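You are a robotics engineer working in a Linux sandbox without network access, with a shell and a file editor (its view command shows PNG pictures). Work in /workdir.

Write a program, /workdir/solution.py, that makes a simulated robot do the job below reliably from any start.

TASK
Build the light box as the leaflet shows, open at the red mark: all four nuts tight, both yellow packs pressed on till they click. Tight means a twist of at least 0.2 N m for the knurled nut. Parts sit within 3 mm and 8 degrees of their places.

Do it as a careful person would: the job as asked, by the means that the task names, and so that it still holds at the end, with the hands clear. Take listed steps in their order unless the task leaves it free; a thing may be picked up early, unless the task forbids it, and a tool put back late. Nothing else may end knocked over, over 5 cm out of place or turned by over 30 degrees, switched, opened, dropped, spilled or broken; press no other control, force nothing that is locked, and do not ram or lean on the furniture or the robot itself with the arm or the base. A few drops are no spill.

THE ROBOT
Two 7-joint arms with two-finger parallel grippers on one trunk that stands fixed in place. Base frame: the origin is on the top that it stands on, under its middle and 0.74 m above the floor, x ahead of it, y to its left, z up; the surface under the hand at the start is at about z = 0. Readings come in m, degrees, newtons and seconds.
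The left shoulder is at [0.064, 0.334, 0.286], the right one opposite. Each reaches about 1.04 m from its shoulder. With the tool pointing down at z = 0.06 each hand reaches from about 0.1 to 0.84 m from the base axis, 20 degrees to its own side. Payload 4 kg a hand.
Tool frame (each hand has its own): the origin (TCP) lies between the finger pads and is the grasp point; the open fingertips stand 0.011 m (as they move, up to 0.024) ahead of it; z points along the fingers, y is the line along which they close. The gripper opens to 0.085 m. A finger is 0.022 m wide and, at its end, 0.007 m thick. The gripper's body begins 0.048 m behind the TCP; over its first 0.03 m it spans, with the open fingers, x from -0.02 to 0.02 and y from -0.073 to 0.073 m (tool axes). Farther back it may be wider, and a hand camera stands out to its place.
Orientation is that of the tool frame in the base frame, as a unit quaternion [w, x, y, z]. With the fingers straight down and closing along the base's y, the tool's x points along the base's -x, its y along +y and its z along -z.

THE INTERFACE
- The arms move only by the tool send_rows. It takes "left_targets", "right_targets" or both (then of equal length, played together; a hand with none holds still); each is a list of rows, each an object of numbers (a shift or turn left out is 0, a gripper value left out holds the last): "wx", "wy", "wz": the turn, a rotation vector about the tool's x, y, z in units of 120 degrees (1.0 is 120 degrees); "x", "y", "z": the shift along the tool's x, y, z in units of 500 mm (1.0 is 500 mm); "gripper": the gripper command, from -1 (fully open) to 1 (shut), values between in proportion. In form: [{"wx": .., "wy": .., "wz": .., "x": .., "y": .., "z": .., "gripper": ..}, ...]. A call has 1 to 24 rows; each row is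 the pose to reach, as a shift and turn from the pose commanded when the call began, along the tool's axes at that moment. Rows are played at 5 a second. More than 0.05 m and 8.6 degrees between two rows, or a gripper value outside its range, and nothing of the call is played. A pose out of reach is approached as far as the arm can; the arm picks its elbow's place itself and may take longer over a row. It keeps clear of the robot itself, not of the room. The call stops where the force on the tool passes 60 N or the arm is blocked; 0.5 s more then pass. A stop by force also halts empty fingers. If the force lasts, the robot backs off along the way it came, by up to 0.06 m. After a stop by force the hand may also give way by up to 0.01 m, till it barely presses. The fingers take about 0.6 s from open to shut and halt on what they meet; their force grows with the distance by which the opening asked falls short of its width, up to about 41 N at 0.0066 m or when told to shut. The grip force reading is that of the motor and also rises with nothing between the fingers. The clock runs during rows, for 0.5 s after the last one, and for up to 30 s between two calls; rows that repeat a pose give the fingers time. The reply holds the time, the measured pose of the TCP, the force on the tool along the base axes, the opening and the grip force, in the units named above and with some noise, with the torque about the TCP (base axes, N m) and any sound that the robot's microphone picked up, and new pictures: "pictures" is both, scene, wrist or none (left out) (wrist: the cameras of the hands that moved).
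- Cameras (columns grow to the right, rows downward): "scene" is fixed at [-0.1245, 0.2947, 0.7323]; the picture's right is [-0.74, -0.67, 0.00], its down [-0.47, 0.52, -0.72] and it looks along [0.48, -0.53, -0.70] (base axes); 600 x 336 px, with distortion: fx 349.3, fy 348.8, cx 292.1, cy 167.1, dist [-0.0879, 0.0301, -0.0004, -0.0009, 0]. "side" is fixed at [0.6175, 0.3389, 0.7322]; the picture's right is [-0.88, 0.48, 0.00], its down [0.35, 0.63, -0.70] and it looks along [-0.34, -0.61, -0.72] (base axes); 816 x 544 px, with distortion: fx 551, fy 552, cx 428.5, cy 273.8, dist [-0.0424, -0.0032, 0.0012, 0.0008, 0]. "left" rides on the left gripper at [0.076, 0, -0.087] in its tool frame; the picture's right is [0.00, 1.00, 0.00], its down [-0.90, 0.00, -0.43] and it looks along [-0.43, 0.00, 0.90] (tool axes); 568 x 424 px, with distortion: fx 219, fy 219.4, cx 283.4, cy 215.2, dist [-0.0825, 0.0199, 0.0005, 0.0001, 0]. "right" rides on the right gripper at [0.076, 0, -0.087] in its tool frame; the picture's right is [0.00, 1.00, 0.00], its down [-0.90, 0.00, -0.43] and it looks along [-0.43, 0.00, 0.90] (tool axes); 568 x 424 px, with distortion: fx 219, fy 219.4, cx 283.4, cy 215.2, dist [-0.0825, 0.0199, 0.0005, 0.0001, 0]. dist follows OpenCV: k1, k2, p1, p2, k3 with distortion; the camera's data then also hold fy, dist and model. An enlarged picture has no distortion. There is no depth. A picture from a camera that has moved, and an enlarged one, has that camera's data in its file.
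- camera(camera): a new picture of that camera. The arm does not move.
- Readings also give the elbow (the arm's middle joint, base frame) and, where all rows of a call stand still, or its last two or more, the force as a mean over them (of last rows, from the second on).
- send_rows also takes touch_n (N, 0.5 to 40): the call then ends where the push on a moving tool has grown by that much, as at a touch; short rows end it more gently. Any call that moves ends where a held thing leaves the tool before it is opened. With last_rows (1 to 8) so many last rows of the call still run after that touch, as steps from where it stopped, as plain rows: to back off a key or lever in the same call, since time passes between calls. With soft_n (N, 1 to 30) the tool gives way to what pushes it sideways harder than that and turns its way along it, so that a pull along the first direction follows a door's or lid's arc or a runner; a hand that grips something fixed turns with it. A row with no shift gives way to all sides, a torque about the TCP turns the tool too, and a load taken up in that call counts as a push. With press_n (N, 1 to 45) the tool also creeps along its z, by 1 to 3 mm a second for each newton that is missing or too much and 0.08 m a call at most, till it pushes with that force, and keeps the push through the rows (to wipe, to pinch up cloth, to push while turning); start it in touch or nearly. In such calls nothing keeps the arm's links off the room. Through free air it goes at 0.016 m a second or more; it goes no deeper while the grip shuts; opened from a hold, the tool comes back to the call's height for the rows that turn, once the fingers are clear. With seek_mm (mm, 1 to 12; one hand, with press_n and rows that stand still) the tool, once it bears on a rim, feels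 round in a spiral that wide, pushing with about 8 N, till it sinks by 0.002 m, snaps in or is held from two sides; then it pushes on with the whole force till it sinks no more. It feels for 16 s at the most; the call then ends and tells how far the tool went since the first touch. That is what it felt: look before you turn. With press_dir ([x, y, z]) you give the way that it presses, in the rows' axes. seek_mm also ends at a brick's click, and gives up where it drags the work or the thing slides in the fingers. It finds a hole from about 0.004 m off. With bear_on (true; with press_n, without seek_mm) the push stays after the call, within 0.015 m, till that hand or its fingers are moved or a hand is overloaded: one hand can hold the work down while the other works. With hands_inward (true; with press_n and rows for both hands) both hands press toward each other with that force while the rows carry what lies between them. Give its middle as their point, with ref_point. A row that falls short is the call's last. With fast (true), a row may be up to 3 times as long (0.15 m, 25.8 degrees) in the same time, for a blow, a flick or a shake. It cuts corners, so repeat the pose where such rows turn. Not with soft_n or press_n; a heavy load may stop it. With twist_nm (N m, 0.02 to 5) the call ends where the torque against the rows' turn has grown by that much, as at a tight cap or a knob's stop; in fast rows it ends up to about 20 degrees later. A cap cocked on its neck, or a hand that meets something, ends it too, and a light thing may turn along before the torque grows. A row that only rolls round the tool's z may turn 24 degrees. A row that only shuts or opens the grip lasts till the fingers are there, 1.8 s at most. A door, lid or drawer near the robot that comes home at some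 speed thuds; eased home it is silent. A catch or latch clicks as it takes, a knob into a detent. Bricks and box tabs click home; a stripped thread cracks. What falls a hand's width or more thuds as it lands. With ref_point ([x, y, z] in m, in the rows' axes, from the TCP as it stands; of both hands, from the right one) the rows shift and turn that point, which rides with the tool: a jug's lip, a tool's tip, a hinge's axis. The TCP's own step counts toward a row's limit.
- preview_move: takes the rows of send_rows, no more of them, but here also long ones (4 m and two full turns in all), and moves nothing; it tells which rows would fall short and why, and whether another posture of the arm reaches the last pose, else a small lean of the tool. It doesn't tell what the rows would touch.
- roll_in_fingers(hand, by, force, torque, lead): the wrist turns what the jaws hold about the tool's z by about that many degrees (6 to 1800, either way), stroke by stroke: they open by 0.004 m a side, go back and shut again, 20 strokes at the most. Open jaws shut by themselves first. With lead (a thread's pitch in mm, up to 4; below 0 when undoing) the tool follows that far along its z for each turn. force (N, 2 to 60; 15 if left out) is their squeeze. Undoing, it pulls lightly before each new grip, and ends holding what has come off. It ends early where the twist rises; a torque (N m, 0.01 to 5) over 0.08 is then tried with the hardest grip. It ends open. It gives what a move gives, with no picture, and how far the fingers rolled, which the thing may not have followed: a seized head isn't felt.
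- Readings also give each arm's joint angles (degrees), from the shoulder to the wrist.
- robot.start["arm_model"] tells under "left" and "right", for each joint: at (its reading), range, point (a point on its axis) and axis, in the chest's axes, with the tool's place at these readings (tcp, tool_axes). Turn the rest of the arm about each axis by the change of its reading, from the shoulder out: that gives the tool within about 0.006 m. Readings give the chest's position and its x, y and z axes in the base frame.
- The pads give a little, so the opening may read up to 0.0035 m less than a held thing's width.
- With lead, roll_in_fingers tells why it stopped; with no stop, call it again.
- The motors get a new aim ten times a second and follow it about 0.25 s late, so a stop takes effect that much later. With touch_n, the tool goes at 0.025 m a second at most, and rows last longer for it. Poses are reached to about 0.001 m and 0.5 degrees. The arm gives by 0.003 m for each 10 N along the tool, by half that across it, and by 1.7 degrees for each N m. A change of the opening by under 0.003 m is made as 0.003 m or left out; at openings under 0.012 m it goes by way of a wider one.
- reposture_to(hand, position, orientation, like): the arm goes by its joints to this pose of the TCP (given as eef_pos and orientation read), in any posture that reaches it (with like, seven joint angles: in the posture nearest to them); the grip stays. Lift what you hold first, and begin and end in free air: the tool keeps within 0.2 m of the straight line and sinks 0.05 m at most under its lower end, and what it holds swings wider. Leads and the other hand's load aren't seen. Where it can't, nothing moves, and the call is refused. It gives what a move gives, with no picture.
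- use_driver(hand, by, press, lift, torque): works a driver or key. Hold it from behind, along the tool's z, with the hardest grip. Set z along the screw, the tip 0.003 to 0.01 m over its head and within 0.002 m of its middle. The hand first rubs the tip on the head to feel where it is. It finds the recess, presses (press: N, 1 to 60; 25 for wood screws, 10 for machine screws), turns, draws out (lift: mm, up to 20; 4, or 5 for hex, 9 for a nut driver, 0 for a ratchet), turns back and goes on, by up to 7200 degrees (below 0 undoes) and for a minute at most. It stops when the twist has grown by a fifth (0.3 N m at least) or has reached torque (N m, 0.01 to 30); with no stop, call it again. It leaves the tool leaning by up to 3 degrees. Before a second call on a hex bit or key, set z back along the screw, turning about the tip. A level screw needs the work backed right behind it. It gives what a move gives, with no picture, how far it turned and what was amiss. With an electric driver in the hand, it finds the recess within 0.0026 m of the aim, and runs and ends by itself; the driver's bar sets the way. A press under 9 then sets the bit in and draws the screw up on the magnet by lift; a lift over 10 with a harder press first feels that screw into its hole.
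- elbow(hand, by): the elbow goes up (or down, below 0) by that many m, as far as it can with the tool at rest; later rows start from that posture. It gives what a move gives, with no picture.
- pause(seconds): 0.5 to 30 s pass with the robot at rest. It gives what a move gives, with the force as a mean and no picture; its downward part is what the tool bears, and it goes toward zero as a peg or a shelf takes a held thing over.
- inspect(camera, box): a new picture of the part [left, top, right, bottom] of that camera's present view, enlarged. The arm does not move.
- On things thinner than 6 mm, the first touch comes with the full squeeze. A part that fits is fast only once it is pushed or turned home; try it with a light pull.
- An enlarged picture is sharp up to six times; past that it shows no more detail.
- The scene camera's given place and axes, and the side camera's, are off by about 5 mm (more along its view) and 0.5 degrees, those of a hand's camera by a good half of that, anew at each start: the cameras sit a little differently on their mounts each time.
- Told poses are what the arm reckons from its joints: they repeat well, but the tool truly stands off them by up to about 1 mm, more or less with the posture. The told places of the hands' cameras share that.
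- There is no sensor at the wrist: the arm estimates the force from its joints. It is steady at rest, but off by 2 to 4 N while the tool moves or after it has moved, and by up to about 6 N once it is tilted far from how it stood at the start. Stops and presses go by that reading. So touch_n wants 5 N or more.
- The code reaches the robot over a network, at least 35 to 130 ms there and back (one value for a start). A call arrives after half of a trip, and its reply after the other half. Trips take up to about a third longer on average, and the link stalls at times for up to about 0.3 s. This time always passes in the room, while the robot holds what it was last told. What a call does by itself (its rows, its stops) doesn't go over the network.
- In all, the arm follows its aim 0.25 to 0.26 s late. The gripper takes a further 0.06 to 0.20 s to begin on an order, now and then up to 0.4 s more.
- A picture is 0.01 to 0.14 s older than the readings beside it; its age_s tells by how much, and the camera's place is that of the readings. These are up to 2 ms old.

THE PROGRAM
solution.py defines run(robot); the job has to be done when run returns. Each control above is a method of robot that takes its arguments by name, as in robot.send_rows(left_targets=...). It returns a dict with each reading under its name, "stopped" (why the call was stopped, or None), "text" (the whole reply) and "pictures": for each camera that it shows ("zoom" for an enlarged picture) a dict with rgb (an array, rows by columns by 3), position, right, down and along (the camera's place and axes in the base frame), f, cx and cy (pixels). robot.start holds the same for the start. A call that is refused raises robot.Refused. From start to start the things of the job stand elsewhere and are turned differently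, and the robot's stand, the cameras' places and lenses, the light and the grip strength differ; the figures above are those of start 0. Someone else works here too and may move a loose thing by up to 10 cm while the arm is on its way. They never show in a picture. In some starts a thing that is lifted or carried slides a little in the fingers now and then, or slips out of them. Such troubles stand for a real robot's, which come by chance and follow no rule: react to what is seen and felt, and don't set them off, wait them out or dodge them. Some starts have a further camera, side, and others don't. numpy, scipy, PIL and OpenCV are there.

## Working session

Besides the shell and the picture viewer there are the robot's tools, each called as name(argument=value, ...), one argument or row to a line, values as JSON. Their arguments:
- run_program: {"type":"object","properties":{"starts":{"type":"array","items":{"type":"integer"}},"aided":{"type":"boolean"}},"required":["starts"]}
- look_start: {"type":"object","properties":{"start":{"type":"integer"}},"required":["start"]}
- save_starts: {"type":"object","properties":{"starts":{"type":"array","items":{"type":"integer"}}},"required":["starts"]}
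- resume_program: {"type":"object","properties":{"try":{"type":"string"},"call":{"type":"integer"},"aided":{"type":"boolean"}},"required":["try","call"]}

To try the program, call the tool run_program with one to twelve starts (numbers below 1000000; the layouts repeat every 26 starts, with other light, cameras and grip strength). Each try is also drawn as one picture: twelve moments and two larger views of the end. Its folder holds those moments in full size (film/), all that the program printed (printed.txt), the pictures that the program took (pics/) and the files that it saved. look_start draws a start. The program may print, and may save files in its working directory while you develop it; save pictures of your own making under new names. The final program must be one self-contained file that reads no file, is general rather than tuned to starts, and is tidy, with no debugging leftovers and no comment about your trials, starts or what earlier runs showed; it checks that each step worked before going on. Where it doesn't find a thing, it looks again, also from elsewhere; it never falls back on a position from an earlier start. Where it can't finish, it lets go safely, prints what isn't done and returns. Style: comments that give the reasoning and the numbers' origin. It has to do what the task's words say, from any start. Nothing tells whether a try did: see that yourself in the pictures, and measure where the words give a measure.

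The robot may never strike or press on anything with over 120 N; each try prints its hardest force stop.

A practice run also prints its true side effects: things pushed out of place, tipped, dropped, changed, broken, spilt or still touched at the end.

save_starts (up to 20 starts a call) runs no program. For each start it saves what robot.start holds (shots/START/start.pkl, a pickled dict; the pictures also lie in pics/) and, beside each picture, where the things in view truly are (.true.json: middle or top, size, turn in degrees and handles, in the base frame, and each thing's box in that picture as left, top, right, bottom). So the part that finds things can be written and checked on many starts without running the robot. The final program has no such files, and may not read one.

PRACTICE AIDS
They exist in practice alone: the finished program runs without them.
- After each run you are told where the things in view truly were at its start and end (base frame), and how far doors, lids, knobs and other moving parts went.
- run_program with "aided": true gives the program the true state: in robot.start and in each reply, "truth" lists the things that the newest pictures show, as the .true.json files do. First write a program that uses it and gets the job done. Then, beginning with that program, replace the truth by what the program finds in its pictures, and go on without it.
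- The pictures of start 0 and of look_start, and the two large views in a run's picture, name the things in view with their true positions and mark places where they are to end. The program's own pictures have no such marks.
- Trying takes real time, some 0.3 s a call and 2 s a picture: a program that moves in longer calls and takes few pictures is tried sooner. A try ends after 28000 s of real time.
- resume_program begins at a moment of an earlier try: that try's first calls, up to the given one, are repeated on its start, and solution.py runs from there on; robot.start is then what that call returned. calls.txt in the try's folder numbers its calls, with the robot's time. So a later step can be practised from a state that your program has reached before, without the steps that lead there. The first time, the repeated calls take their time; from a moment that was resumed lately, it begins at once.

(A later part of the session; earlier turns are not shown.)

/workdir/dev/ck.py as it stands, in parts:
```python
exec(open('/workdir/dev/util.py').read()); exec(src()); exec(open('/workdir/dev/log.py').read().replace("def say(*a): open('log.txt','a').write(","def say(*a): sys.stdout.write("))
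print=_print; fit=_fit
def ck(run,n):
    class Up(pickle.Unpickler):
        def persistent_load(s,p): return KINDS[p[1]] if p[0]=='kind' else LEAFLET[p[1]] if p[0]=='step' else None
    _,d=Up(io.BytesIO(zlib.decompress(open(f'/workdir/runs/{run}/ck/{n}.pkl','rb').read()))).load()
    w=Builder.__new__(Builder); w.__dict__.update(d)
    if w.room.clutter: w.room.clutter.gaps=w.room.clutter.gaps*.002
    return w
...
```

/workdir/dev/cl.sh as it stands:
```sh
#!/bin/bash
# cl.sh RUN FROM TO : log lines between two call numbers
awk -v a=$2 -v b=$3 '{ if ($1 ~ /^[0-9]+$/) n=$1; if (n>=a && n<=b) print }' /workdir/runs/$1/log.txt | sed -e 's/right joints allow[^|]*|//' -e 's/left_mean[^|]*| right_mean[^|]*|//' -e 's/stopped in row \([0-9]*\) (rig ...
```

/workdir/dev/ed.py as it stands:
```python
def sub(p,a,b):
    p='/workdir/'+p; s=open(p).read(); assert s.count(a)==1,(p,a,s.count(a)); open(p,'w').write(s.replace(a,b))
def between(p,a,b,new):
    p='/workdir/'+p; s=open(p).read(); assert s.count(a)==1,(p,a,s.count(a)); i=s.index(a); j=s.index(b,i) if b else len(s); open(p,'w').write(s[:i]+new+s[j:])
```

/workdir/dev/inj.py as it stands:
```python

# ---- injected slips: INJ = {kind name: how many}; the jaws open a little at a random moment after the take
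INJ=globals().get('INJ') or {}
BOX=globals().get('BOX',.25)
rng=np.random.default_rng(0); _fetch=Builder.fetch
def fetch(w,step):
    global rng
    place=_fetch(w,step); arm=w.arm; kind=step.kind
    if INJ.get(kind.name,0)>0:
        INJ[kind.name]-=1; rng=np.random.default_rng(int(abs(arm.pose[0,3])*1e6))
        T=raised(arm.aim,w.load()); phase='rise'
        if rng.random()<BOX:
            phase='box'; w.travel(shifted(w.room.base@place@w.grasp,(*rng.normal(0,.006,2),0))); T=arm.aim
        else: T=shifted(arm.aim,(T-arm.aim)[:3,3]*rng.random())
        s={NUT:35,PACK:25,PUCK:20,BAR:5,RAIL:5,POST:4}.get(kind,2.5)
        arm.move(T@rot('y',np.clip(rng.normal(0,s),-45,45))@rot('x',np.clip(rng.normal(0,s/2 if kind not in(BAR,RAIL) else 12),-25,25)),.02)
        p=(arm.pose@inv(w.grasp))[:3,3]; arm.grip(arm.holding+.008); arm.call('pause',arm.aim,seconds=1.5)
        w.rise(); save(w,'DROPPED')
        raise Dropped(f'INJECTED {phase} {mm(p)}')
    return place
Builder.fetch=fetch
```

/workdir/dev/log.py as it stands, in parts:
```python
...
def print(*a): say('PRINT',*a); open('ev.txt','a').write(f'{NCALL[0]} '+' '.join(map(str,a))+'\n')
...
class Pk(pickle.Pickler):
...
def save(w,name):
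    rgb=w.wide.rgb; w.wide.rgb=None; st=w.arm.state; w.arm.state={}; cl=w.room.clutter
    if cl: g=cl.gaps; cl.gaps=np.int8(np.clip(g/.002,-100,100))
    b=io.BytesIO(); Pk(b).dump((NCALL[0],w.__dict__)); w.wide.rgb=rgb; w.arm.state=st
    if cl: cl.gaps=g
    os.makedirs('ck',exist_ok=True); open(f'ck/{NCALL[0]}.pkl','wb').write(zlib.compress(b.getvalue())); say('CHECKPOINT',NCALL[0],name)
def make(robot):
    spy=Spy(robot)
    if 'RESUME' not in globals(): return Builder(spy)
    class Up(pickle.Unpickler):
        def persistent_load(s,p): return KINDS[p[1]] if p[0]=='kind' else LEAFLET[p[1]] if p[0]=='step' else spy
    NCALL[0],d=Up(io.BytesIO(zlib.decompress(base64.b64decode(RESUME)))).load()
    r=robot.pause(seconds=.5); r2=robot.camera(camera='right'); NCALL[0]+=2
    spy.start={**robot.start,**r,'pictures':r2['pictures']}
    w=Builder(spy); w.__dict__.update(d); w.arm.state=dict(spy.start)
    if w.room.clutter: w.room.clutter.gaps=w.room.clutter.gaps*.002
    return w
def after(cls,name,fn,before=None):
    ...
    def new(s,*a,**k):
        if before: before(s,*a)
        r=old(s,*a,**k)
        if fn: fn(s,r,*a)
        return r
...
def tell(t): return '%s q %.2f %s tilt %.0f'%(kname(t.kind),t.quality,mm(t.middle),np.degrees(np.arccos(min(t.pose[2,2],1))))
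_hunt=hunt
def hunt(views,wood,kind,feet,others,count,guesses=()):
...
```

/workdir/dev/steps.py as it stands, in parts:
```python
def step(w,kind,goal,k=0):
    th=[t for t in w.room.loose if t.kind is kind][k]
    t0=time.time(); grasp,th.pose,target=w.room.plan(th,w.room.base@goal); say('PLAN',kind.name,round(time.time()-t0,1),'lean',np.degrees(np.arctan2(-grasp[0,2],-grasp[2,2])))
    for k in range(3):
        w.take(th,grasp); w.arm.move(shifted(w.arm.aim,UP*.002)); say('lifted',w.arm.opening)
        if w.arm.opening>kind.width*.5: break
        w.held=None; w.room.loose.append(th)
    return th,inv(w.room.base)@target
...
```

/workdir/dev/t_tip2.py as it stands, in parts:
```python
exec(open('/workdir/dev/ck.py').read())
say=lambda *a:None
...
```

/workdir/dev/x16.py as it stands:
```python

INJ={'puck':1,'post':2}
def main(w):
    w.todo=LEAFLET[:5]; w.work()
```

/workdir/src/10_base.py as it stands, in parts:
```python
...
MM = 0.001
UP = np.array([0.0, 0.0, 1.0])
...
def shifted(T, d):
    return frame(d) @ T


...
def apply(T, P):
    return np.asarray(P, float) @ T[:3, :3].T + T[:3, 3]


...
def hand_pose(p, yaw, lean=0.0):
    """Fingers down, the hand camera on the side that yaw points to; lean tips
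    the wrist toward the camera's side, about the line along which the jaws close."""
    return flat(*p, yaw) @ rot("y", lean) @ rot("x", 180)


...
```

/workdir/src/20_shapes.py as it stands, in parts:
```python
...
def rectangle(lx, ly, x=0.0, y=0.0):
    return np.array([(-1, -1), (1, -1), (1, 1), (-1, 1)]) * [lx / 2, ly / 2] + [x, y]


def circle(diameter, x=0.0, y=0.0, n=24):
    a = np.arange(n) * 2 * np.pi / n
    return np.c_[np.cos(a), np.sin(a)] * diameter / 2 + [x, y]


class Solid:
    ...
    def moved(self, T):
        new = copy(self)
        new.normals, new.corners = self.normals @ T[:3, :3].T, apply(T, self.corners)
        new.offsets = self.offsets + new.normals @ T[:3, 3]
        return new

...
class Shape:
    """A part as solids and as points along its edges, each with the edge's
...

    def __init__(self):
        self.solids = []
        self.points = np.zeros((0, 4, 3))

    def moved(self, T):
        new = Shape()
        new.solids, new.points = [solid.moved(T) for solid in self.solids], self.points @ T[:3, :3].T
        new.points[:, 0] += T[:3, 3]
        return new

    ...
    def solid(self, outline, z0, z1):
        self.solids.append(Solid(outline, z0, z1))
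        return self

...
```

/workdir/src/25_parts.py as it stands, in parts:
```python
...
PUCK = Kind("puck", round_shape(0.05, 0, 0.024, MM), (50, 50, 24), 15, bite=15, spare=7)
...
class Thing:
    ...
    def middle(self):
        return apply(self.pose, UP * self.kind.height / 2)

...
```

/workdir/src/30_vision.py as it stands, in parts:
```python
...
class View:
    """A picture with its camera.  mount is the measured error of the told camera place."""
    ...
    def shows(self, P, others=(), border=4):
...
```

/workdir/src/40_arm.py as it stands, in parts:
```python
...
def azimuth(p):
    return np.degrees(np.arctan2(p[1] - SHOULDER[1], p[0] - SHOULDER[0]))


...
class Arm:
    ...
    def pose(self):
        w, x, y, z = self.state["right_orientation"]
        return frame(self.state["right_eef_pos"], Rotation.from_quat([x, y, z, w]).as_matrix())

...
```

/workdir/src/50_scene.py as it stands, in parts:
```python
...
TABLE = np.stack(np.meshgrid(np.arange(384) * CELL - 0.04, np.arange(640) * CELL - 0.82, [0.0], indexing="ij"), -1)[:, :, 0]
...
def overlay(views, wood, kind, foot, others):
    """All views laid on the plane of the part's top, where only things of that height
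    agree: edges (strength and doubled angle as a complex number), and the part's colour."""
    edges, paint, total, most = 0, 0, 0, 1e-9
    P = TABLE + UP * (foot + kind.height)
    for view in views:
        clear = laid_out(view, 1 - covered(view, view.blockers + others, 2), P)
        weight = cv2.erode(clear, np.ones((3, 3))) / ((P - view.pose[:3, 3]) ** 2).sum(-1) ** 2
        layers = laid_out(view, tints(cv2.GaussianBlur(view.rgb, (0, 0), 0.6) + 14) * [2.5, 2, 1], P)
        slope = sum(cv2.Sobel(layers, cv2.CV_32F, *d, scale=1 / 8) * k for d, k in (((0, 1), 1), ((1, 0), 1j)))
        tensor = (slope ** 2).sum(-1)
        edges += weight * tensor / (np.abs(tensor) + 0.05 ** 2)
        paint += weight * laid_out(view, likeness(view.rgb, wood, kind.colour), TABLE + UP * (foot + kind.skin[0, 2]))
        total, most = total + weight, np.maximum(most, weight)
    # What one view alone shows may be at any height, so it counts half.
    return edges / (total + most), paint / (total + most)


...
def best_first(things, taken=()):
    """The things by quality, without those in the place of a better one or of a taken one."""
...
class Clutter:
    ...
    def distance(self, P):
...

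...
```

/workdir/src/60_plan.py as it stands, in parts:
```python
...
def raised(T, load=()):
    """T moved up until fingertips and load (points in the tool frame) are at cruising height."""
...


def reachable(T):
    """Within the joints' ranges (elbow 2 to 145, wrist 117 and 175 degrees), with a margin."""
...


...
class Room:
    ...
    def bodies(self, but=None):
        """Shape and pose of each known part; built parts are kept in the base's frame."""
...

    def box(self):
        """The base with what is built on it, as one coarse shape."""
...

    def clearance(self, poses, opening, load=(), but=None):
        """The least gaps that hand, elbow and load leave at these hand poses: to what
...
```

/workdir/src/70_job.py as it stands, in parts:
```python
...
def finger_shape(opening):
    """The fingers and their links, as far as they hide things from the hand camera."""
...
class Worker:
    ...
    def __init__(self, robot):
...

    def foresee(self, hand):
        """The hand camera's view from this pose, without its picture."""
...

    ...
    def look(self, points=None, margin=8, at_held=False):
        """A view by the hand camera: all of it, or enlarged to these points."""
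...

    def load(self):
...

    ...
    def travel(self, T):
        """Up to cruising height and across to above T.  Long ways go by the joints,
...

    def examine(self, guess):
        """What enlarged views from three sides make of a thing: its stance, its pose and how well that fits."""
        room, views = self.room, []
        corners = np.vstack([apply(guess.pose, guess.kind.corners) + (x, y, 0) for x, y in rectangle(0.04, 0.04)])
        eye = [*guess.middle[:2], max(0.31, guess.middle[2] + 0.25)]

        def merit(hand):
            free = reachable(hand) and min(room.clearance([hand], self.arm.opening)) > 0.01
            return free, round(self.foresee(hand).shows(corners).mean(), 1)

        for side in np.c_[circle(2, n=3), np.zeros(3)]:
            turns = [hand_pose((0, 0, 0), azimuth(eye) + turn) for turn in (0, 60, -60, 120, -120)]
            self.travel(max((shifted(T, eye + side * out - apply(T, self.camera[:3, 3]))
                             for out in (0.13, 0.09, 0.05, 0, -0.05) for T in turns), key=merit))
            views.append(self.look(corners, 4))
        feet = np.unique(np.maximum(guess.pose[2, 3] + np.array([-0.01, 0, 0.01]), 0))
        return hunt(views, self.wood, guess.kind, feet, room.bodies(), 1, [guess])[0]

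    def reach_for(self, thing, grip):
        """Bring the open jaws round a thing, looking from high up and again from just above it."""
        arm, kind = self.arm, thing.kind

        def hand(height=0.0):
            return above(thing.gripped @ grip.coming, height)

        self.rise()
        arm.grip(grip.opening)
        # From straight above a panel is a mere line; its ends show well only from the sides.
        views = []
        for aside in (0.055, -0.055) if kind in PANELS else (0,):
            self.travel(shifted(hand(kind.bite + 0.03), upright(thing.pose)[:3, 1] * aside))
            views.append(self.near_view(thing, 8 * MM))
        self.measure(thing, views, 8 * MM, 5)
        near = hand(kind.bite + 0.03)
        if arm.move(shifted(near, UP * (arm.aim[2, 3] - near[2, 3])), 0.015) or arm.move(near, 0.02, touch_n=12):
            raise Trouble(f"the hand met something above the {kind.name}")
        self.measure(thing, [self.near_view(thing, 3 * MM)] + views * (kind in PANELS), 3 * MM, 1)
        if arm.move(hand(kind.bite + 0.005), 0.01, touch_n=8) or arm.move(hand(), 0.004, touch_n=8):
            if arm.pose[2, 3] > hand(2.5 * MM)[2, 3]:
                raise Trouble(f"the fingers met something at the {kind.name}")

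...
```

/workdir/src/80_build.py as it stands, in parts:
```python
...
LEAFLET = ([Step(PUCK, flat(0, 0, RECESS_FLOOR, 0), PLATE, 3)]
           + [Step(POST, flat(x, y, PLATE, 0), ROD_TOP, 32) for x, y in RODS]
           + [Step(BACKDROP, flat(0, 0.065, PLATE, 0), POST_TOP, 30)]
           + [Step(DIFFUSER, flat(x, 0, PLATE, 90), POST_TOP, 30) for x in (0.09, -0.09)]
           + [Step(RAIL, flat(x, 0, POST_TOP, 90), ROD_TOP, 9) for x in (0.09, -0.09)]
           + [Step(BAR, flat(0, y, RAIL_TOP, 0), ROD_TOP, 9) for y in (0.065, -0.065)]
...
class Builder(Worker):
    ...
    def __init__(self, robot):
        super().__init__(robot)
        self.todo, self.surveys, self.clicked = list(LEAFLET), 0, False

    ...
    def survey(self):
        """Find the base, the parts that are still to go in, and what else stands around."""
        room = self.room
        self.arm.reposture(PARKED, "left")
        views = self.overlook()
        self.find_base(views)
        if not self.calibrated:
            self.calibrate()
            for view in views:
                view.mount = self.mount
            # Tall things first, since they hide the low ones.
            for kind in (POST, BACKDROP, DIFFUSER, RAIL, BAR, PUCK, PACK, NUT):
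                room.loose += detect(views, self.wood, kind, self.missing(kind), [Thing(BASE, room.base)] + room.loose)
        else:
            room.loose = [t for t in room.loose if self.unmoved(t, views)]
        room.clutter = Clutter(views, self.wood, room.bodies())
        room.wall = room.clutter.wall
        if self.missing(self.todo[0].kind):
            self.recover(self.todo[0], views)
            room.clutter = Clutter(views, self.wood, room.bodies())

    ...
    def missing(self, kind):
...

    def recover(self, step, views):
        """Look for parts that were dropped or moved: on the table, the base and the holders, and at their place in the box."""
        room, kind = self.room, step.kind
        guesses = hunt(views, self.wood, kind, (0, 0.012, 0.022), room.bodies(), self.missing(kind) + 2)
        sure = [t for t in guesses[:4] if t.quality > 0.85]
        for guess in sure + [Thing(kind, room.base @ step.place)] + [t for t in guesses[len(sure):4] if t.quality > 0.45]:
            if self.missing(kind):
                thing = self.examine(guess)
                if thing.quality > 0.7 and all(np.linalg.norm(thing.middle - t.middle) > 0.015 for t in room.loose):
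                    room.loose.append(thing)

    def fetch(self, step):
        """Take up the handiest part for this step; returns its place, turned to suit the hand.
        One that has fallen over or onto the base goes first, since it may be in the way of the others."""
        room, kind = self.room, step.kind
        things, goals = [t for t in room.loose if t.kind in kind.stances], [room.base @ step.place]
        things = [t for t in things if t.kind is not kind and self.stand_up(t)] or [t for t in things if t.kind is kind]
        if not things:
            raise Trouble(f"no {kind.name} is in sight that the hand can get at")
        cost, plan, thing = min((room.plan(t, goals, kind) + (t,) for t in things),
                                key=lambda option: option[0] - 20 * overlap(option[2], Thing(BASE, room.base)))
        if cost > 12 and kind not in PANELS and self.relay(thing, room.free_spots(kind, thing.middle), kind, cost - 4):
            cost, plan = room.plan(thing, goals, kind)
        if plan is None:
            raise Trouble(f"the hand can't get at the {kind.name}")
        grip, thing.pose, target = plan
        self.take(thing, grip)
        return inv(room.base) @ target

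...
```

run_program(
  starts=[1,2,6,9],
  aided=true,
)

```text
start 1: the program ran to its end; ended at 487 s after 231 calls; force stops 0; side effects: none; picture: runs/030_start1/film.png
truly, at the start (base frame, m): light box base middle [0.414, -0.236, 0.078], turned -87.0 degrees; grooved post middle [0.472, -0.42, 0.065], turned -90.0 degrees; grooved post middle [0.472, -0.49, 0.065], turned -90.0 degrees; grooved post middle [0.408, -0.42, 0.065], turned -90.0 degrees; grooved post middle [0.408, -0.49, 0.065], turned -90.0 degrees; diffuser panel middle [0.416, 0.013, 0.059], turned -86.0 degrees; diffuser panel middle [0.456, 0.015, 0.059], turned -86.0 degrees; backdrop panel middle [0.496, 0.018, 0.059], turned -86.0 degrees; sample puck middle [0.598, -0.515, 0.012], turned -166.0 degrees; top rail middle [0.253, 0.055, 0.016], turned -90.0 degrees; light bar middle [0.212, -0.214, 0.02], turned -69.0 degrees; top rail middle [0.309, 0.054, 0.016], turned -90.0 degrees; light bar middle [0.263, -0.195, 0.02], turned -69.0 degrees; knurled nut middle [0.143, -0.374, 0.008], turned 174.0 degrees; knurled nut middle [0.196, -0.423, 0.008], turned -49.0 degrees; knurled nut middle [0.255, -0.363, 0.008], turned -104.0 degrees
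truly, at the end (base frame, m): light box base middle [0.414, -0.236, 0.078], turned -87.0 degrees; grooved post middle [0.472, -0.42, 0.065], turned -90.0 degrees; grooved post middle [0.472, -0.49, 0.065], turned -90.0 degrees; grooved post middle [0.408, -0.42, 0.065], turned -90.0 degrees; grooved post middle [0.408, -0.49, 0.065], turned -90.0 degrees; diffuser panel middle [0.416, 0.013, 0.059], turned -86.0 degrees; diffuser panel middle [0.456, 0.015, 0.059], turned -86.0 degrees; backdrop panel middle [0.496, 0.018, 0.059], turned -86.0 degrees; sample puck middle [0.439, -0.23, 0.026], turned 11.0 degrees; top rail middle [0.253, 0.055, 0.016], turned -90.0 degrees; light bar middle [0.212, -0.214, 0.02], turned -69.0 degrees; top rail middle [0.309, 0.054, 0.016], turned -90.0 degrees; light bar middle [0.263, -0.195, 0.02], turned -69.0 degrees; knurled nut middle [0.143, -0.374, 0.008], turned 174.0 degrees; knurled nut middle [0.196, -0.423, 0.008], turned -49.0 degrees; knurled nut middle [0.255, -0.363, 0.008], turned -104.0 degrees
left 5 calls 229 t 486.9 events 23

start 2: the program ran to its end; ended at 722 s after 300 calls; force stops 0; side effects: none; picture: runs/030_start2/film.png
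truly, at the start (base frame, m): light box base middle [0.424, -0.24, 0.078], turned 84.0 degrees; grooved post middle [0.492, -0.413, 0.065], turned -103.0 degrees; grooved post middle [0.477, -0.481, 0.065], turned -103.0 degrees; grooved post middle [0.43, -0.399, 0.065], turned -103.0 degrees; grooved post middle [0.415, -0.467, 0.065], turned -103.0 degrees; diffuser panel middle [0.388, 0.0, 0.059], turned -87.0 degrees; diffuser panel middle [0.428, 0.002, 0.059], turned -87.0 degrees; backdrop panel middle [0.468, 0.004, 0.059], turned -87.0 degrees; sample puck middle [0.346, -0.577, 0.012], turned -131.0 degrees; top rail middle [0.258, 0.006, 0.016], turned -97.0 degrees; light bar middle [0.171, -0.139, 0.008], turned 81.0 degrees; top rail middle [0.314, 0.0, 0.016], turned -97.0 degrees; light bar middle [0.154, -0.452, 0.008], turned -81.0 degrees; knurled nut middle [0.288, -0.359, 0.008], turned -35.0 degrees; knurled nut middle [0.222, -0.394, 0.008], turned 129.0 degrees; knurled nut middle [0.274, -0.414, 0.008], turned 87.0 degrees
truly, at the end (base frame, m): light box base middle [0.424, -0.24, 0.078], turned 84.0 degrees; grooved post middle [0.35, -0.323, 0.069], turned 174.0 degrees; grooved post middle [0.369, -0.143, 0.069], turned -96.0 degrees; grooved post middle [0.479, -0.336, 0.069], turned 174.0 degrees; grooved post middle [0.498, -0.157, 0.069], turned 84.0 degrees; diffuser panel middle [0.388, 0.0, 0.059], turned -87.0 degrees; diffuser panel middle [0.428, 0.002, 0.059], turned -87.0 degrees; backdrop panel middle [0.468, 0.004, 0.059], turned -87.0 degrees; sample puck middle [0.424, -0.239, 0.02], turned -156.0 degrees; top rail middle [0.26, 0.006, 0.016], turned -97.0 degrees; light bar middle [0.171, -0.139, 0.008],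 turned 81.0 degrees; top rail middle [0.314, 0.0, 0.016], turned -97.0 degrees; light bar middle [0.154, -0.452, 0.008], turned -81.0 degrees; knurled nut middle [0.288, -0.359, 0.008], turned -35.0 degrees; knurled nut middle [0.222, -0.394, 0.008], turned 129.0 degrees; knurled nut middle [0.274, -0.414, 0.008], turned 87.0 degrees
left 0 calls 298 t 721.4 events 8

start 6: the program ran to its end; ended at 615 s after 277 calls; force stops 0; side effects: none; picture: runs/030_start6/film.png
truly, at the start (base frame, m): light box base middle [0.424, -0.13, 0.078], turned -94.0 degrees; grooved post middle [0.5, -0.298, 0.065], turned -92.0 degrees; grooved post middle [0.497, -0.368, 0.065], turned -92.0 degrees; grooved post middle [0.436, -0.295, 0.065], turned -92.0 degrees; grooved post middle [0.433, -0.365, 0.065], turned -92.0 degrees; diffuser panel middle [0.406, 0.107, 0.059], turned -99.0 degrees; diffuser panel middle [0.446, 0.101, 0.059], turned -99.0 degrees; backdrop panel middle [0.486, 0.095, 0.059], turned -99.0 degrees; sample puck middle [0.43, -0.468, 0.012], turned 145.0 degrees; top rail middle [0.196, 0.091, 0.016], turned -52.0 degrees; light bar middle [0.234, -0.106, 0.02], turned -94.0 degrees; top rail middle [0.241, 0.125, 0.016], turned -52.0 degrees; light bar middle [0.14, -0.165, 0.008], turned -116.0 degrees; knurled nut middle [0.287, -0.218, 0.008], turned 164.0 degrees; knurled nut middle [0.121, -0.406, 0.008], turned -94.0 degrees; knurled nut middle [0.234, -0.254, 0.008], turned -31.0 degrees
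truly, at the end (base frame, m): light box base middle [0.424, -0.13, 0.078], turned -94.0 degrees; grooved post middle [0.495, -0.045, 0.069], turned 86.0 degrees; grooved post middle [0.482, -0.225, 0.069], turned -4.0 degrees; grooved post middle [0.366, -0.035, 0.069], turned -5.0 degrees; grooved post middle [0.352, -0.215, 0.069], turned -94.0 degrees; diffuser panel middle [0.406, 0.107, 0.059], turned -99.0 degrees; diffuser panel middle [0.446, 0.101, 0.059], turned -99.0 degrees; backdrop panel middle [0.486, 0.095, 0.059], turned -99.0 degrees; sample puck middle [0.423, -0.131, 0.02], turned 133.0 degrees; top rail middle [0.196, 0.091, 0.016], turned -52.0 degrees; light bar middle [0.234, -0.106, 0.02], turned -94.0 degrees; top rail middle [0.241, 0.125, 0.016], turned -52.0 degrees; light bar middle [0.14, -0.165, 0.008], turned -116.0 degrees; knurled nut middle [0.287, -0.218, 0.008], turned 164.0 degrees; knurled nut middle [0.121, -0.406, 0.008], turned -94.0 degrees; knurled nut middle [0.234, -0.254, 0.008], turned -31.0 degrees
left 0 calls 275 t 614.9 events 8

start 9: the program ran to its end; ended at 794 s after 346 calls; force stops 0; side effects: none; picture: runs/030_start9/film.png
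truly, at the start (base frame, m): light box base middle [0.415, -0.042, 0.078], turned -90.0 degrees; grooved post middle [0.471, -0.183, 0.065], turned -86.0 degrees; grooved post middle [0.476, -0.253, 0.065], turned -86.0 degrees; grooved post middle [0.407, -0.188, 0.065], turned -86.0 degrees; grooved post middle [0.413, -0.258, 0.065], turned -86.0 degrees; diffuser panel middle [0.378, 0.231, 0.059], turned -100.0 degrees; diffuser panel middle [0.417, 0.224, 0.059], turned -100.0 degrees; backdrop panel middle [0.456, 0.217, 0.059], turned -100.0 degrees; sample puck middle [0.507, -0.387, 0.012], turned -165.0 degrees; top rail middle [0.19, 0.212, 0.016], turned -92.0 degrees; light bar middle [0.238, -0.005, 0.02], turned -94.0 degrees; top rail middle [0.246, 0.21, 0.016], turned -92.0 degrees; light bar middle [0.292, -0.008, 0.02], turned -94.0 degrees; knurled nut middle [0.19, -0.179, 0.008], turned -151.0 degrees; knurled nut middle [0.077, -0.117, 0.008], turned 176.0 degrees; knurled nut middle [0.271, -0.219, 0.008], turned -174.0 degrees
truly, at the end (base frame, m): light box base middle [0.415, -0.042, 0.078], turned -90.0 degrees; grooved post middle [0.481, 0.048, 0.069], turned 179.0 degrees; grooved post middle [0.48, -0.132, 0.069], turned 0.0 degrees; grooved post middle [0.35, -0.132, 0.069], turned -90.0 degrees; grooved post middle [0.35, 0.049, 0.069], turned 0.0 degrees; diffuser panel middle [0.378, 0.231, 0.059], turned -100.0 degrees; diffuser panel middle [0.417, 0.224, 0.059], turned -100.0 degrees; backdrop panel middle [0.456, 0.217, 0.059], turned -100.0 degrees; sample puck middle [0.415, -0.042, 0.02], turned 164.0 degrees; top rail middle [0.19, 0.212, 0.016], turned -92.0 degrees; light bar middle [0.237, -0.005, 0.02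], turned -94.0 degrees; top rail middle [0.246, 0.21, 0.016], turned -92.0 degrees; light bar middle [0.291, -0.008, 0.02], turned -94.0 degrees; knurled nut middle [0.19, -0.179, 0.008], turned -151.0 degrees; knurled nut middle [0.077, -0.117, 0.008], turned 176.0 degrees; knurled nut middle [0.271, -0.219, 0.008], turned -174.0 degrees
left 0 calls 344 t 793.2 events 14
```

```bash
cd /workdir && for s in 1 2 6 9; do echo "== $s"; cut -c1-200 runs/030_start$s/ev.txt; done; grep -E "HUNT|RELAY|PLAN|TAKE" runs/030_start1/log.txt | cut -c1-260 | head -30
```

```text
== 1
41 puck: INJECTED box (428.0 -243.3 198.0)
   odd sample puck tilt 180 [0.439, -0.23, 0.026]
   exam 6 puck q 0.15 (413.6 -237.1 5.7) tilt 11 TRUE-EST (25.4 7.1 20.3) tilt 180
66 puck: reposture_to was refused: it found no way there; nothing moved
   odd sample puck tilt 180 [0.439, -0.23, 0.026]
   exam 9 puck q 0.00 (412.9 -238.0 5.0) tilt 6 TRUE-EST (26.1 8.0 21.0) tilt 180
92 puck: reposture_to was refused: it found no way there; nothing moved
   odd sample puck tilt 180 [0.439, -0.23, 0.026]
   exam 12 puck q 0.16 (413.4 -237.3 5.5) tilt 11 TRUE-EST (25.6 7.3 20.5) tilt 180
118 puck: reposture_to was refused: it found no way there; nothing moved
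   odd sample puck tilt 180 [0.439, -0.23, 0.026]
   exam 15 puck q 0.15 (413.4 -237.2 5.9) tilt 10 TRUE-EST (25.6 7.2 20.1) tilt 180
144 puck: reposture_to was refused: it found no way there; nothing moved
   odd sample puck tilt 180 [0.439, -0.23, 0.026]
   exam 18 puck q 0.18 (413.8 -237.0 6.2) tilt 11 TRUE-EST (25.2 7.0 19.8) tilt 180
   exam 21 puck q 0.39 (592.2 -59.2 33.4) tilt 21 
176 puck: reposture_to was refused: it found no way there; nothing moved
   odd sample puck tilt 180 [0.439, -0.23, 0.026]
   exam 24 puck q 0.20 (413.5 -237.4 5.7) tilt 10 TRUE-EST (25.5 7.4 20.3) tilt 180
203 puck: reposture_to was refused: it found no way there; nothing moved
   odd sample puck tilt 180 [0.439, -0.23, 0.026]
   exam 27 puck q 0.18 (414.1 -237.9 7.2) tilt 11 TRUE-EST (24.9 7.9 18.8) tilt 180
229 puck: reposture_to was refused: it found no way there; nothing moved
== 2
38 puck: INJECTED rise (348.5 -592.5 70.1)
   exam 6 puck q 0.78 (354.6 -618.0 12.3) tilt 1 TRUE-EST (1.4 0.0 -0.3) tilt 0
97 post: INJECTED rise (425.6 -405.0 42.7)
   odd grooved post tilt 90 [0.348, -0.403, 0.012]
   exam 18 post/1 q 0.73 (348.5 -403.0 12.0) tilt 1 TRUE-EST (-0.5 -0.0 0.0) tilt 90
163 post: INJECTED rise (146.6 134.9 101.8)
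   odd grooved post tilt 90 [0.2, 0.047, 0.012]
   exam 27 post/1 q 0.77 (200.5 47.5 12.4) tilt 0 TRUE-EST (-0.5 -0.5 -0.4) tilt 90
== 6
38 puck: INJECTED rise (431.4 -474.0 101.8)
   exam 6 puck q 0.83 (437.2 -489.6 13.0) tilt 1 TRUE-EST (-0.2 0.6 -1.0) tilt 0
94 post: INJECTED rise (495.3 -370.7 122.7)
   odd grooved post tilt 96 [0.454, -0.431, 0.018]
   exam 18 post/1 q 0.91 (453.7 -431.0 18.0) tilt 6 TRUE-EST (0.3 0.0 -0.0) tilt 96
127 post: INJECTED rise (433.0 -365.8 120.8)
   odd grooved post tilt 96 [0.454, -0.431, 0.018]
   exam 23 post q 0.76 (431.1 -364.2 64.8) tilt 0 TRUE-EST (0.9 0.2 0.2) tilt 0
== 9
39 puck: INJECTED rise (506.0 -388.1 51.6)
   exam 6 puck q 0.00 (414.7 -42.0 4.8) tilt 7 
   exam 9 puck q 0.73 (500.4 -391.5 12.5) tilt 2 TRUE-EST (0.6 -0.5 -0.5) tilt 0
77 puck: the part slipped out of the jaws
   exam 14 puck q 0.83 (487.4 -386.9 13.1) tilt 0 TRUE-EST (0.6 -0.1 -1.1) tilt 0
136 post: INJECTED box (343.0 50.0 194.5)
   odd grooved post tilt 90 [0.185, 0.034, 0.012]
   exam 26 post/1 q 0.84 (185.1 34.8 11.3) tilt 0 TRUE-EST (-0.1 -0.8 0.7) tilt 90
167 post: the part slipped out of the jaws
   odd grooved post tilt 90 [0.145, 0.067, 0.012]
   exam 31 post/1 q 0.89 (145.0 67.4 11.6) tilt 0 TRUE-EST (-0.0 -0.4 0.4) tilt 90
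222 post: INJECTED rise (272.4 -270.4 32.8)
   exam 38 post/1 q 0.49 (261.3 40.1 32.3) tilt 6 
   exam 41 post q 0.93 (272.4 -257.1 55.1) tilt 0 
  PLAN puck (598.5 -516.2 12.0) cost 3.3
TAKE puck [598.5 -516.2 0.0 -60.0°] lean -0 at (0.0 0.0 30.0) turn 0 0
HUNT puck/1 q 0.73 (546.2 294.9 29.0) tilt 8; puck/1 q 0.73 (547.3 -75.7 35.0) tilt 5; puck q 0.56 (560.8 -415.6 23.0) tilt 9; puck/1 q 0.54 (560.0 -304.0 30.6) tilt 2; puck q 0.52 (606.4 -337.8 22.0) tilt 10;
HUNT puck/1 q 0.69 (544.4 286.1 44.0) tilt 4; puck/1 q 0.69 (546.8 -82.2 30.1) tilt 0; puck q 0.58 (561.1 -419.0 25.7) tilt 4; puck q 0.58 (645.3 -389.0 44.7) tilt 11; puck/1 q 0.52 (420.1 37.5 58.4) tilt 21;
HUNT puck/1 q 0.77 (546.8 359.6 30.1) tilt 7; puck/1 q 0.70 (547.0 -76.8 30.9) tilt 0; puck/1 q 0.67 (545.8 290.8 38.2) tilt 7; puck q 0.56 (606.8 -353.8 27.6) tilt 9; puck/1 q 0.54 (422.5 44.4 38.6) tilt 18;
HUNT puck/1 q 0.74 (545.1 293.0 33.9) tilt 8; puck/1 q 0.73 (544.1 369.6 45.8) tilt 12; puck/1 q 0.70 (547.0 -83.1 37.8) tilt 7; puck/1 q 0.58 (557.9 -291.7 61.6) tilt 0; puck q 0.54 (560.2 -414.2 28.9) tilt 6;
HUNT puck/1 q 0.68 (547.8 -76.4 31.3) tilt 3; puck q 0.63 (600.3 351.5 26.7) tilt 24; puck/1 q 0.63 (546.9 303.5 29.5) tilt 5; puck/1 q 0.58 (422.0 14.0 55.0) tilt 18; puck q 0.54 (562.0 -414.1 28.7) tilt 8;
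HUNT puck/1 q 0.73 (546.1 296.0 29.6) tilt 9; puck/1 q 0.70 (547.4 -76.0 32.8) tilt 5; puck q 0.58 (560.8 -421.2 23.4) tilt 14; puck q 0.53 (558.5 -298.8 40.8) tilt 12;
HUNT puck/1 q 0.73 (546.8 322.0 33.3) tilt 6; puck/1 q 0.69 (547.9 -75.1 32.2) tilt 3; puck/1 q 0.57 (420.4 34.1 52.8) tilt 21; puck q 0.55 (561.1 -413.7 29.4) tilt 11; puck/1 q 0.54 (415.8 -19.5 47.8) tilt 10;
```

```bash
cd /workdir && cat dev/fits.py; python dev/fits.py runs/030_start1 6 7 8 3; ls runs/030_start1; grep -n REFUSED runs/030_start1/log.txt | head -3; dev/cl.sh 030_start1 58 67 200
```

```text
exec(open('/workdir/dev/util.py').read())
d=glob.glob(f'/workdir/runs/*{sys.argv[1]}*')[0] if not sys.argv[1].startswith('runs') else sys.argv[1]
ims=[cv2.imread(f'{d}/fits/{int(n):03d}.jpg') for n in sys.argv[2:]]
tile(ims,3 if len(ims)!=4 else 2,w=568 if len(ims)<=4 else 500)
calls.txt
ck
ev.txt
exam12.pkl
exam15.pkl
exam18.pkl
exam21.pkl
exam24.pkl
exam27.pkl
exam6.pkl
exam9.pkl
film
film.png
fits
log.txt
pics
printed.txt
solution.py
views107.pkl
views133.pkl
views159.pkl
views16.pkl
views192.pkl
views218.pkl
views55.pkl
views81.pkl
53:62 reposture_to REFUSED it found no way there; nothing moved
55:64 reposture_to REFUSED it found no way there; nothing moved
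57:66 reposture_to REFUSED it found no way there; nothing moved
58 repo 0  t 163.1 p 274.5 -142.8 224.5 F [2.4, 1.0, -0.4] w 58.4 0.0  
60 repo 0  t 165.5 p 295.6 -295.6 224.0 F [1.4, 0.8, 0.5] w 58.4 0.1  
EXAMINE [6, 7, 8] puck q 1.00 (413.9 -237.2 20.0) tilt 0 -> puck q 0.15 (413.6 -237.1 5.7) tilt 11 TRUE-EST (25.4 7.1 20.3) tilt 180
62 reposture_to REFUSED it found no way there; nothing moved
63 repo 0  t 171.4 p 552.6 -83.1 278.5 F [-0.2, -0.3, -1.4] w 58.4 0.1  
64 reposture_to REFUSED it found no way there; nothing moved
65 repo 0  t 173.6 p 590.4 51.5 250.0 F [0.4, 1.6, 0.2] w 58.4 0.1  
66 reposture_to REFUSED it found no way there; nothing moved
PRINT puck: reposture_to was refused: it found no way there; nothing moved
67 repo 0  t 174.8 p 590.5 51.2 250.4 F [0.6, 1.9, -0.4] w 58.4 0.1  
```

View /workdir/view/s1.png

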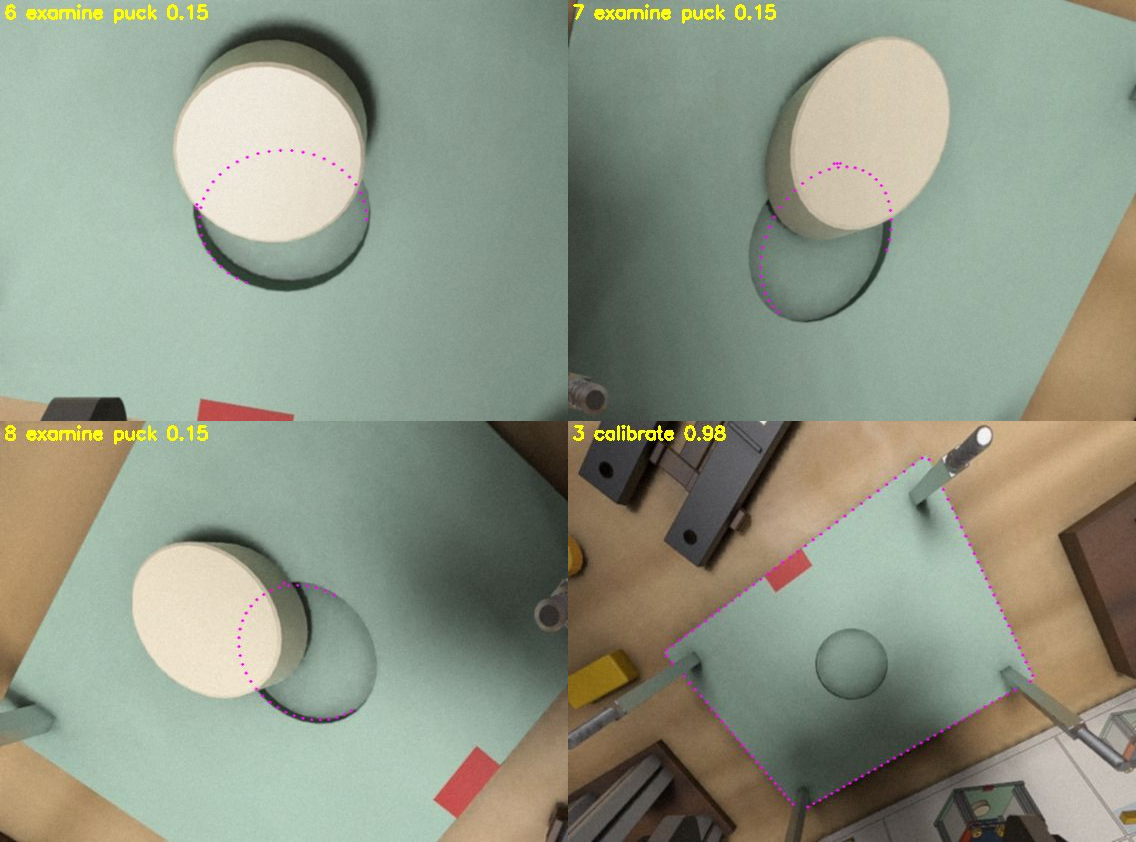

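```bash
cd /workdir && sed -n '62,66p' runs/030_start1/calls.txt | cut -c1-420; grep -h -B1 REFUSED runs/0[23]*/log.txt | grep -c REFUSED; grep -l REFUSED runs/0[23]*/log.txt
```

```text
62 171.4 s reposture_to
63 173.6 s reposture_to
64 174.8 s reposture_to
65 179.1 s reposture_to
66 182.5 s reposture_to
24
runs/027_start6/log.txt
runs/029_start6/log.txt
runs/030_start1/log.txt
runs/030_start2/log.txt
```

```bash
cd /workdir && grep -B2 -A2 REFUSED runs/030_start2/log.txt | cut -c1-200; grep -B2 -A1 REFUSED runs/029_start6/log.txt runs/027_start6/log.txt | cut -c1-220; sed -n 1,200p runs/030_start1/log.txt | grep -A12 "EXAMINE \[21" | cut -c1-160
```

```text
193 send 4  t 499.3 p 219.9 19.5 58.5 F [1.5, 0.3, -1.3] w 24.0 47.8  
194 send 12  t 502.2 p 219.4 19.9 224.2 F [1.7, 2.2, -0.5] w 24.0 47.8  
195 reposture_to REFUSED it found no way there; nothing moved
196 repo 0  t 508.1 p 173.2 50.9 252.5 F [1.1, -0.4, -0.3] w 24.0 47.9  
197 repo 0  t 513.9 p 136.6 56.9 283.9 F [0.3, 0.9, -1.7] w 24.0 47.3  
runs/029_start6/log.txt-123 repo 0  t 361.5 p 350.4 99.4 300.0 F [0.5, -1.4, 0.0] w 2.9 44.2  
runs/029_start6/log.txt-124 repo 0  t 371.3 p 349.9 99.9 299.9 F [0.3, -1.0, 1.1] w 2.9 43.9  
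runs/029_start6/log.txt:125 reposture_to REFUSED it found no way there; nothing moved
runs/029_start6/log.txt-Traceback (most recent call last):
--
runs/027_start6/log.txt-34 send 4  t 105.7 p 280.1 -351.6 57.6 F [-0.3, -0.8, -1.1] w 25.6 48.5  
runs/027_start6/log.txt-35 send 11  t 108.4 p 279.9 -352.1 222.8 F [0.1, -1.6, -0.4] w 25.6 48.9  
runs/027_start6/log.txt:36 reposture_to REFUSED it found no way there; nothing moved
runs/027_start6/log.txt-Traceback (most recent call last):
EXAMINE [21, 22, 23] puck/1 q 0.68 (547.8 -76.4 31.3) tilt 3 -> puck q 0.39 (592.2 -59.2 33.4) tilt 21
172 reposture_to REFUSED it found no way there; nothing moved
173 repo 0  t 384.4 p 557.7 31.5 232.5 F [0.7, 1.0, 0.0] w 58.4 0.1  
174 reposture_to REFUSED it found no way there; nothing moved
175 repo 0  t 386.3 p 575.5 109.9 210.2 F [0.2, -0.5, -0.4] w 58.4 0.0  
176 reposture_to REFUSED it found no way there; nothing moved
PRINT puck: reposture_to was refused: it found no way there; nothing moved
177 repo 0  t 387.5 p 575.7 110.2 211.0 F [0.8, -0.4, 0.0] w 58.4 0.0  
178 send 1  t 388.3 p 575.7 110.2 218.9 F [1.1, 0.1, -1.4] w 58.4 0.0  
179 repo 0  t 392.9 p 382.9 -212.4 260.5 F [1.4, 0.7, 0.6] w 58.4 0.2  
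180 repo 0  t 395.5 p 429.8 -484.1 350.1 F [0.6, -0.6, -0.2] w 58.4 0.0  
182 repo 0  t 398.4 p 429.8 -212.7 350.2 F [0.4, 1.2, -1.5] w 58.4 0.0  
184 repo 0  t 400.9 p 399.9 27.2 349.9 F [0.3, -0.3, -1.3] w 58.4 0.1  
```

```bash
cd /workdir && python - <<'E'
exec(open('dev/ed.py').read())
sub('src/50_scene.py','''    P = TABLE + UP * (foot + kind.height)
    for view in views:
''','''    P = TABLE + UP * (foot + kind.height)
    # Known bodies are blanked out, except for those that the part may lie on.
    others = [(Shape(solid for solid in shape.solids if apply(T, solid.corners)[:, 2].max() > foot + 3 * MM), T) for shape, T in others]
    for view in views:
''')
sub('src/20_shapes.py','''    def __init__(self):
        self.solids = []
''','''    def __init__(self, solids=()):
        self.solids = list(solids)
''')
sub('src/20_shapes.py','''        new = Shape()
        new.solids, new.points = [solid.moved(T) for solid in self.solids], self.points @ T[:3, :3].T
''','''        new = Shape(solid.moved(T) for solid in self.solids)
        new.points = self.points @ T[:3, :3].T
''')
between('src/70_job.py','    def examine(','    def reach_for','''    def examine(self, guess):
        """What enlarged views from three sides make of a thing: its stance, its pose and how well that fits."""
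        room, views = self.room, []
        corners = np.vstack([apply(guess.pose, guess.kind.corners) + (x, y, 0) for x, y in rectangle(0.04, 0.04)])
        eye = [*guess.middle[:2], max(0.31, guess.middle[2] + 0.25)]
        # Far from the shoulder, only a hand that leans back gets its camera there.
        hands = [hand_pose((0, 0, 0), azimuth(eye) + turn, lean)
                 for turn, lean in ((0, 0), (60, 0), (-60, 0), (120, 0), (-120, 0), (0, -25), (0, -45))]
        for side in np.c_[circle(2, n=3), np.zeros(3)]:
            poses = [raised(shifted(T, eye + side * out - apply(T, self.camera[:3, 3]))) for out in (0.13, 0.09, 0.05, 0, -0.05) for T in hands]
            poses = [T for T in poses if reachable(T) and min(room.clearance([T], self.arm.opening)) > 0.01]
            if poses:
                self.travel(max(poses, key=lambda T: round(self.foresee(T).shows(corners).mean(), 1)))
                views.append(self.look(corners, 4))
        feet = np.unique(np.maximum(guess.pose[2, 3] + np.array([-0.01, 0, 0.01]), 0))
        return hunt(views, self.wood, guess.kind, feet, room.bodies(), 1, [guess])[0] if views else Thing(guess.kind, guess.pose, 0)

''')
between('src/80_build.py','    def recover(','    def fetch','''    def recover(self, step, views):
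        """Look for parts that were dropped or moved: on the table, the base and the holders, and at their place in the box."""
        room, kind = self.room, step.kind
        guesses = hunt(views, self.wood, kind, (0, 0.012, 0.022), room.bodies(), self.missing(kind) + 3)
        # What has stood there from the start, like the leaflet with its drawings, is less likely to be the part.
        for guess in guesses:
            guess.quality -= 0.2 * (self.furniture.distance(guess.middle) < 0)
        guesses = best_first(guesses)[:5]
        sure = [t for t in guesses if t.quality > 0.7]
        for guess in sure + [Thing(kind, room.base @ step.place)] + [t for t in guesses[len(sure):] if t.quality > 0.3]:
            if self.missing(kind):
                thing = self.examine(guess)
                if thing.quality > 0.65 and all(np.linalg.norm(thing.middle - t.middle) > 0.015 for t in room.loose):
                    room.loose.append(thing)

''')
sub('src/80_build.py','''        room.wall = room.clutter.wall
''','''        room.wall, self.furniture = room.clutter.wall, self.furniture or room.clutter
''')
sub('src/80_build.py','self.todo, self.surveys, self.clicked = list(LEAFLET), 0, False','self.todo, self.surveys, self.clicked, self.furniture = list(LEAFLET), 0, False, None')
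s=open('dev/log.py').read()
s=s.replace('''cl=w.room.clutter
    if cl: g=cl.gaps; cl.gaps=np.int8(np.clip(g/.002,-100,100))
''','''cls={id(c):(c,c.gaps) for c in (w.room.clutter,w.furniture) if c}
    for c,g in cls.values(): c.gaps=np.int8(np.clip(g/.002,-100,100))
''').replace("    if cl: cl.gaps=g\n","    for c,g in cls.values(): c.gaps=g\n")
s=s.replace("    if w.room.clutter: w.room.clutter.gaps=w.room.clutter.gaps*.002\n","    for c in {w.room.clutter,w.furniture}-{None}: c.gaps=c.gaps*.002\n")
open('dev/log.py','w').write(s)
s=open('dev/ck.py').read()
s=s.replace("    if w.room.clutter: w.room.clutter.gaps=w.room.clutter.gaps*.002\n","    w.furniture=getattr(w,'furniture',None)\n    for c in {w.room.clutter,w.furniture}-{None}: c.gaps=c.gaps*.002\n")
open('dev/ck.py','w').write(s)
open('dev/x16.py','w').write("\nINJ={'puck':1,'rail':1,'light bar':1,'nut':2,'pack':1}\n")
E
./build.sh dev/log.py dev/x16.py dev/inj.py; python - <<'E'
exec(open('/workdir/dev/ck.py').read())
def views_of(f):
    d,op=pickle.load(open(f,'rb')); vs=[]
    for x in d:
        v=View.__new__(View); v.__dict__.update(x); v.rgb=np.float32(v.rgb); v._slopes={}; v.blockers=[(finger_shape(op if isinstance(op,float) else op[0]),x['hand'])]; vs.append(v)
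    return vs,op
w=ck('030_start1',41); vs,_=views_of('runs/030_start1/views55.pkl')
t0=time.time(); print([tell(t) for t in _hunt(vs,w.wood,PUCK,(0,.012,.022),w.room.bodies(),4)[:4]],time.time()-t0)
E
cat >> dev/ck.py <<'E'
def views_of(f):
    d,op=pickle.load(open(f,'rb')); vs=[]
    for x in d:
        v=View.__new__(View); v.__dict__.update(x); v.rgb=np.float32(v.rgb); v._slopes={}; v.blockers=[(finger_shape(op if isinstance(op,float) else op[0]),x['hand'])]; vs.append(v)
    return vs,op
E
```

```text
['puck q 0.89 (438.9 -230.8 26.4) tilt 4', 'puck/1 q 0.73 (546.2 294.9 29.0) tilt 8', 'puck/1 q 0.73 (547.3 -75.7 35.0) tilt 5', 'puck/1 q 0.69 (407.0 35.6 30.0) tilt 11'] 8.402862071990967
```

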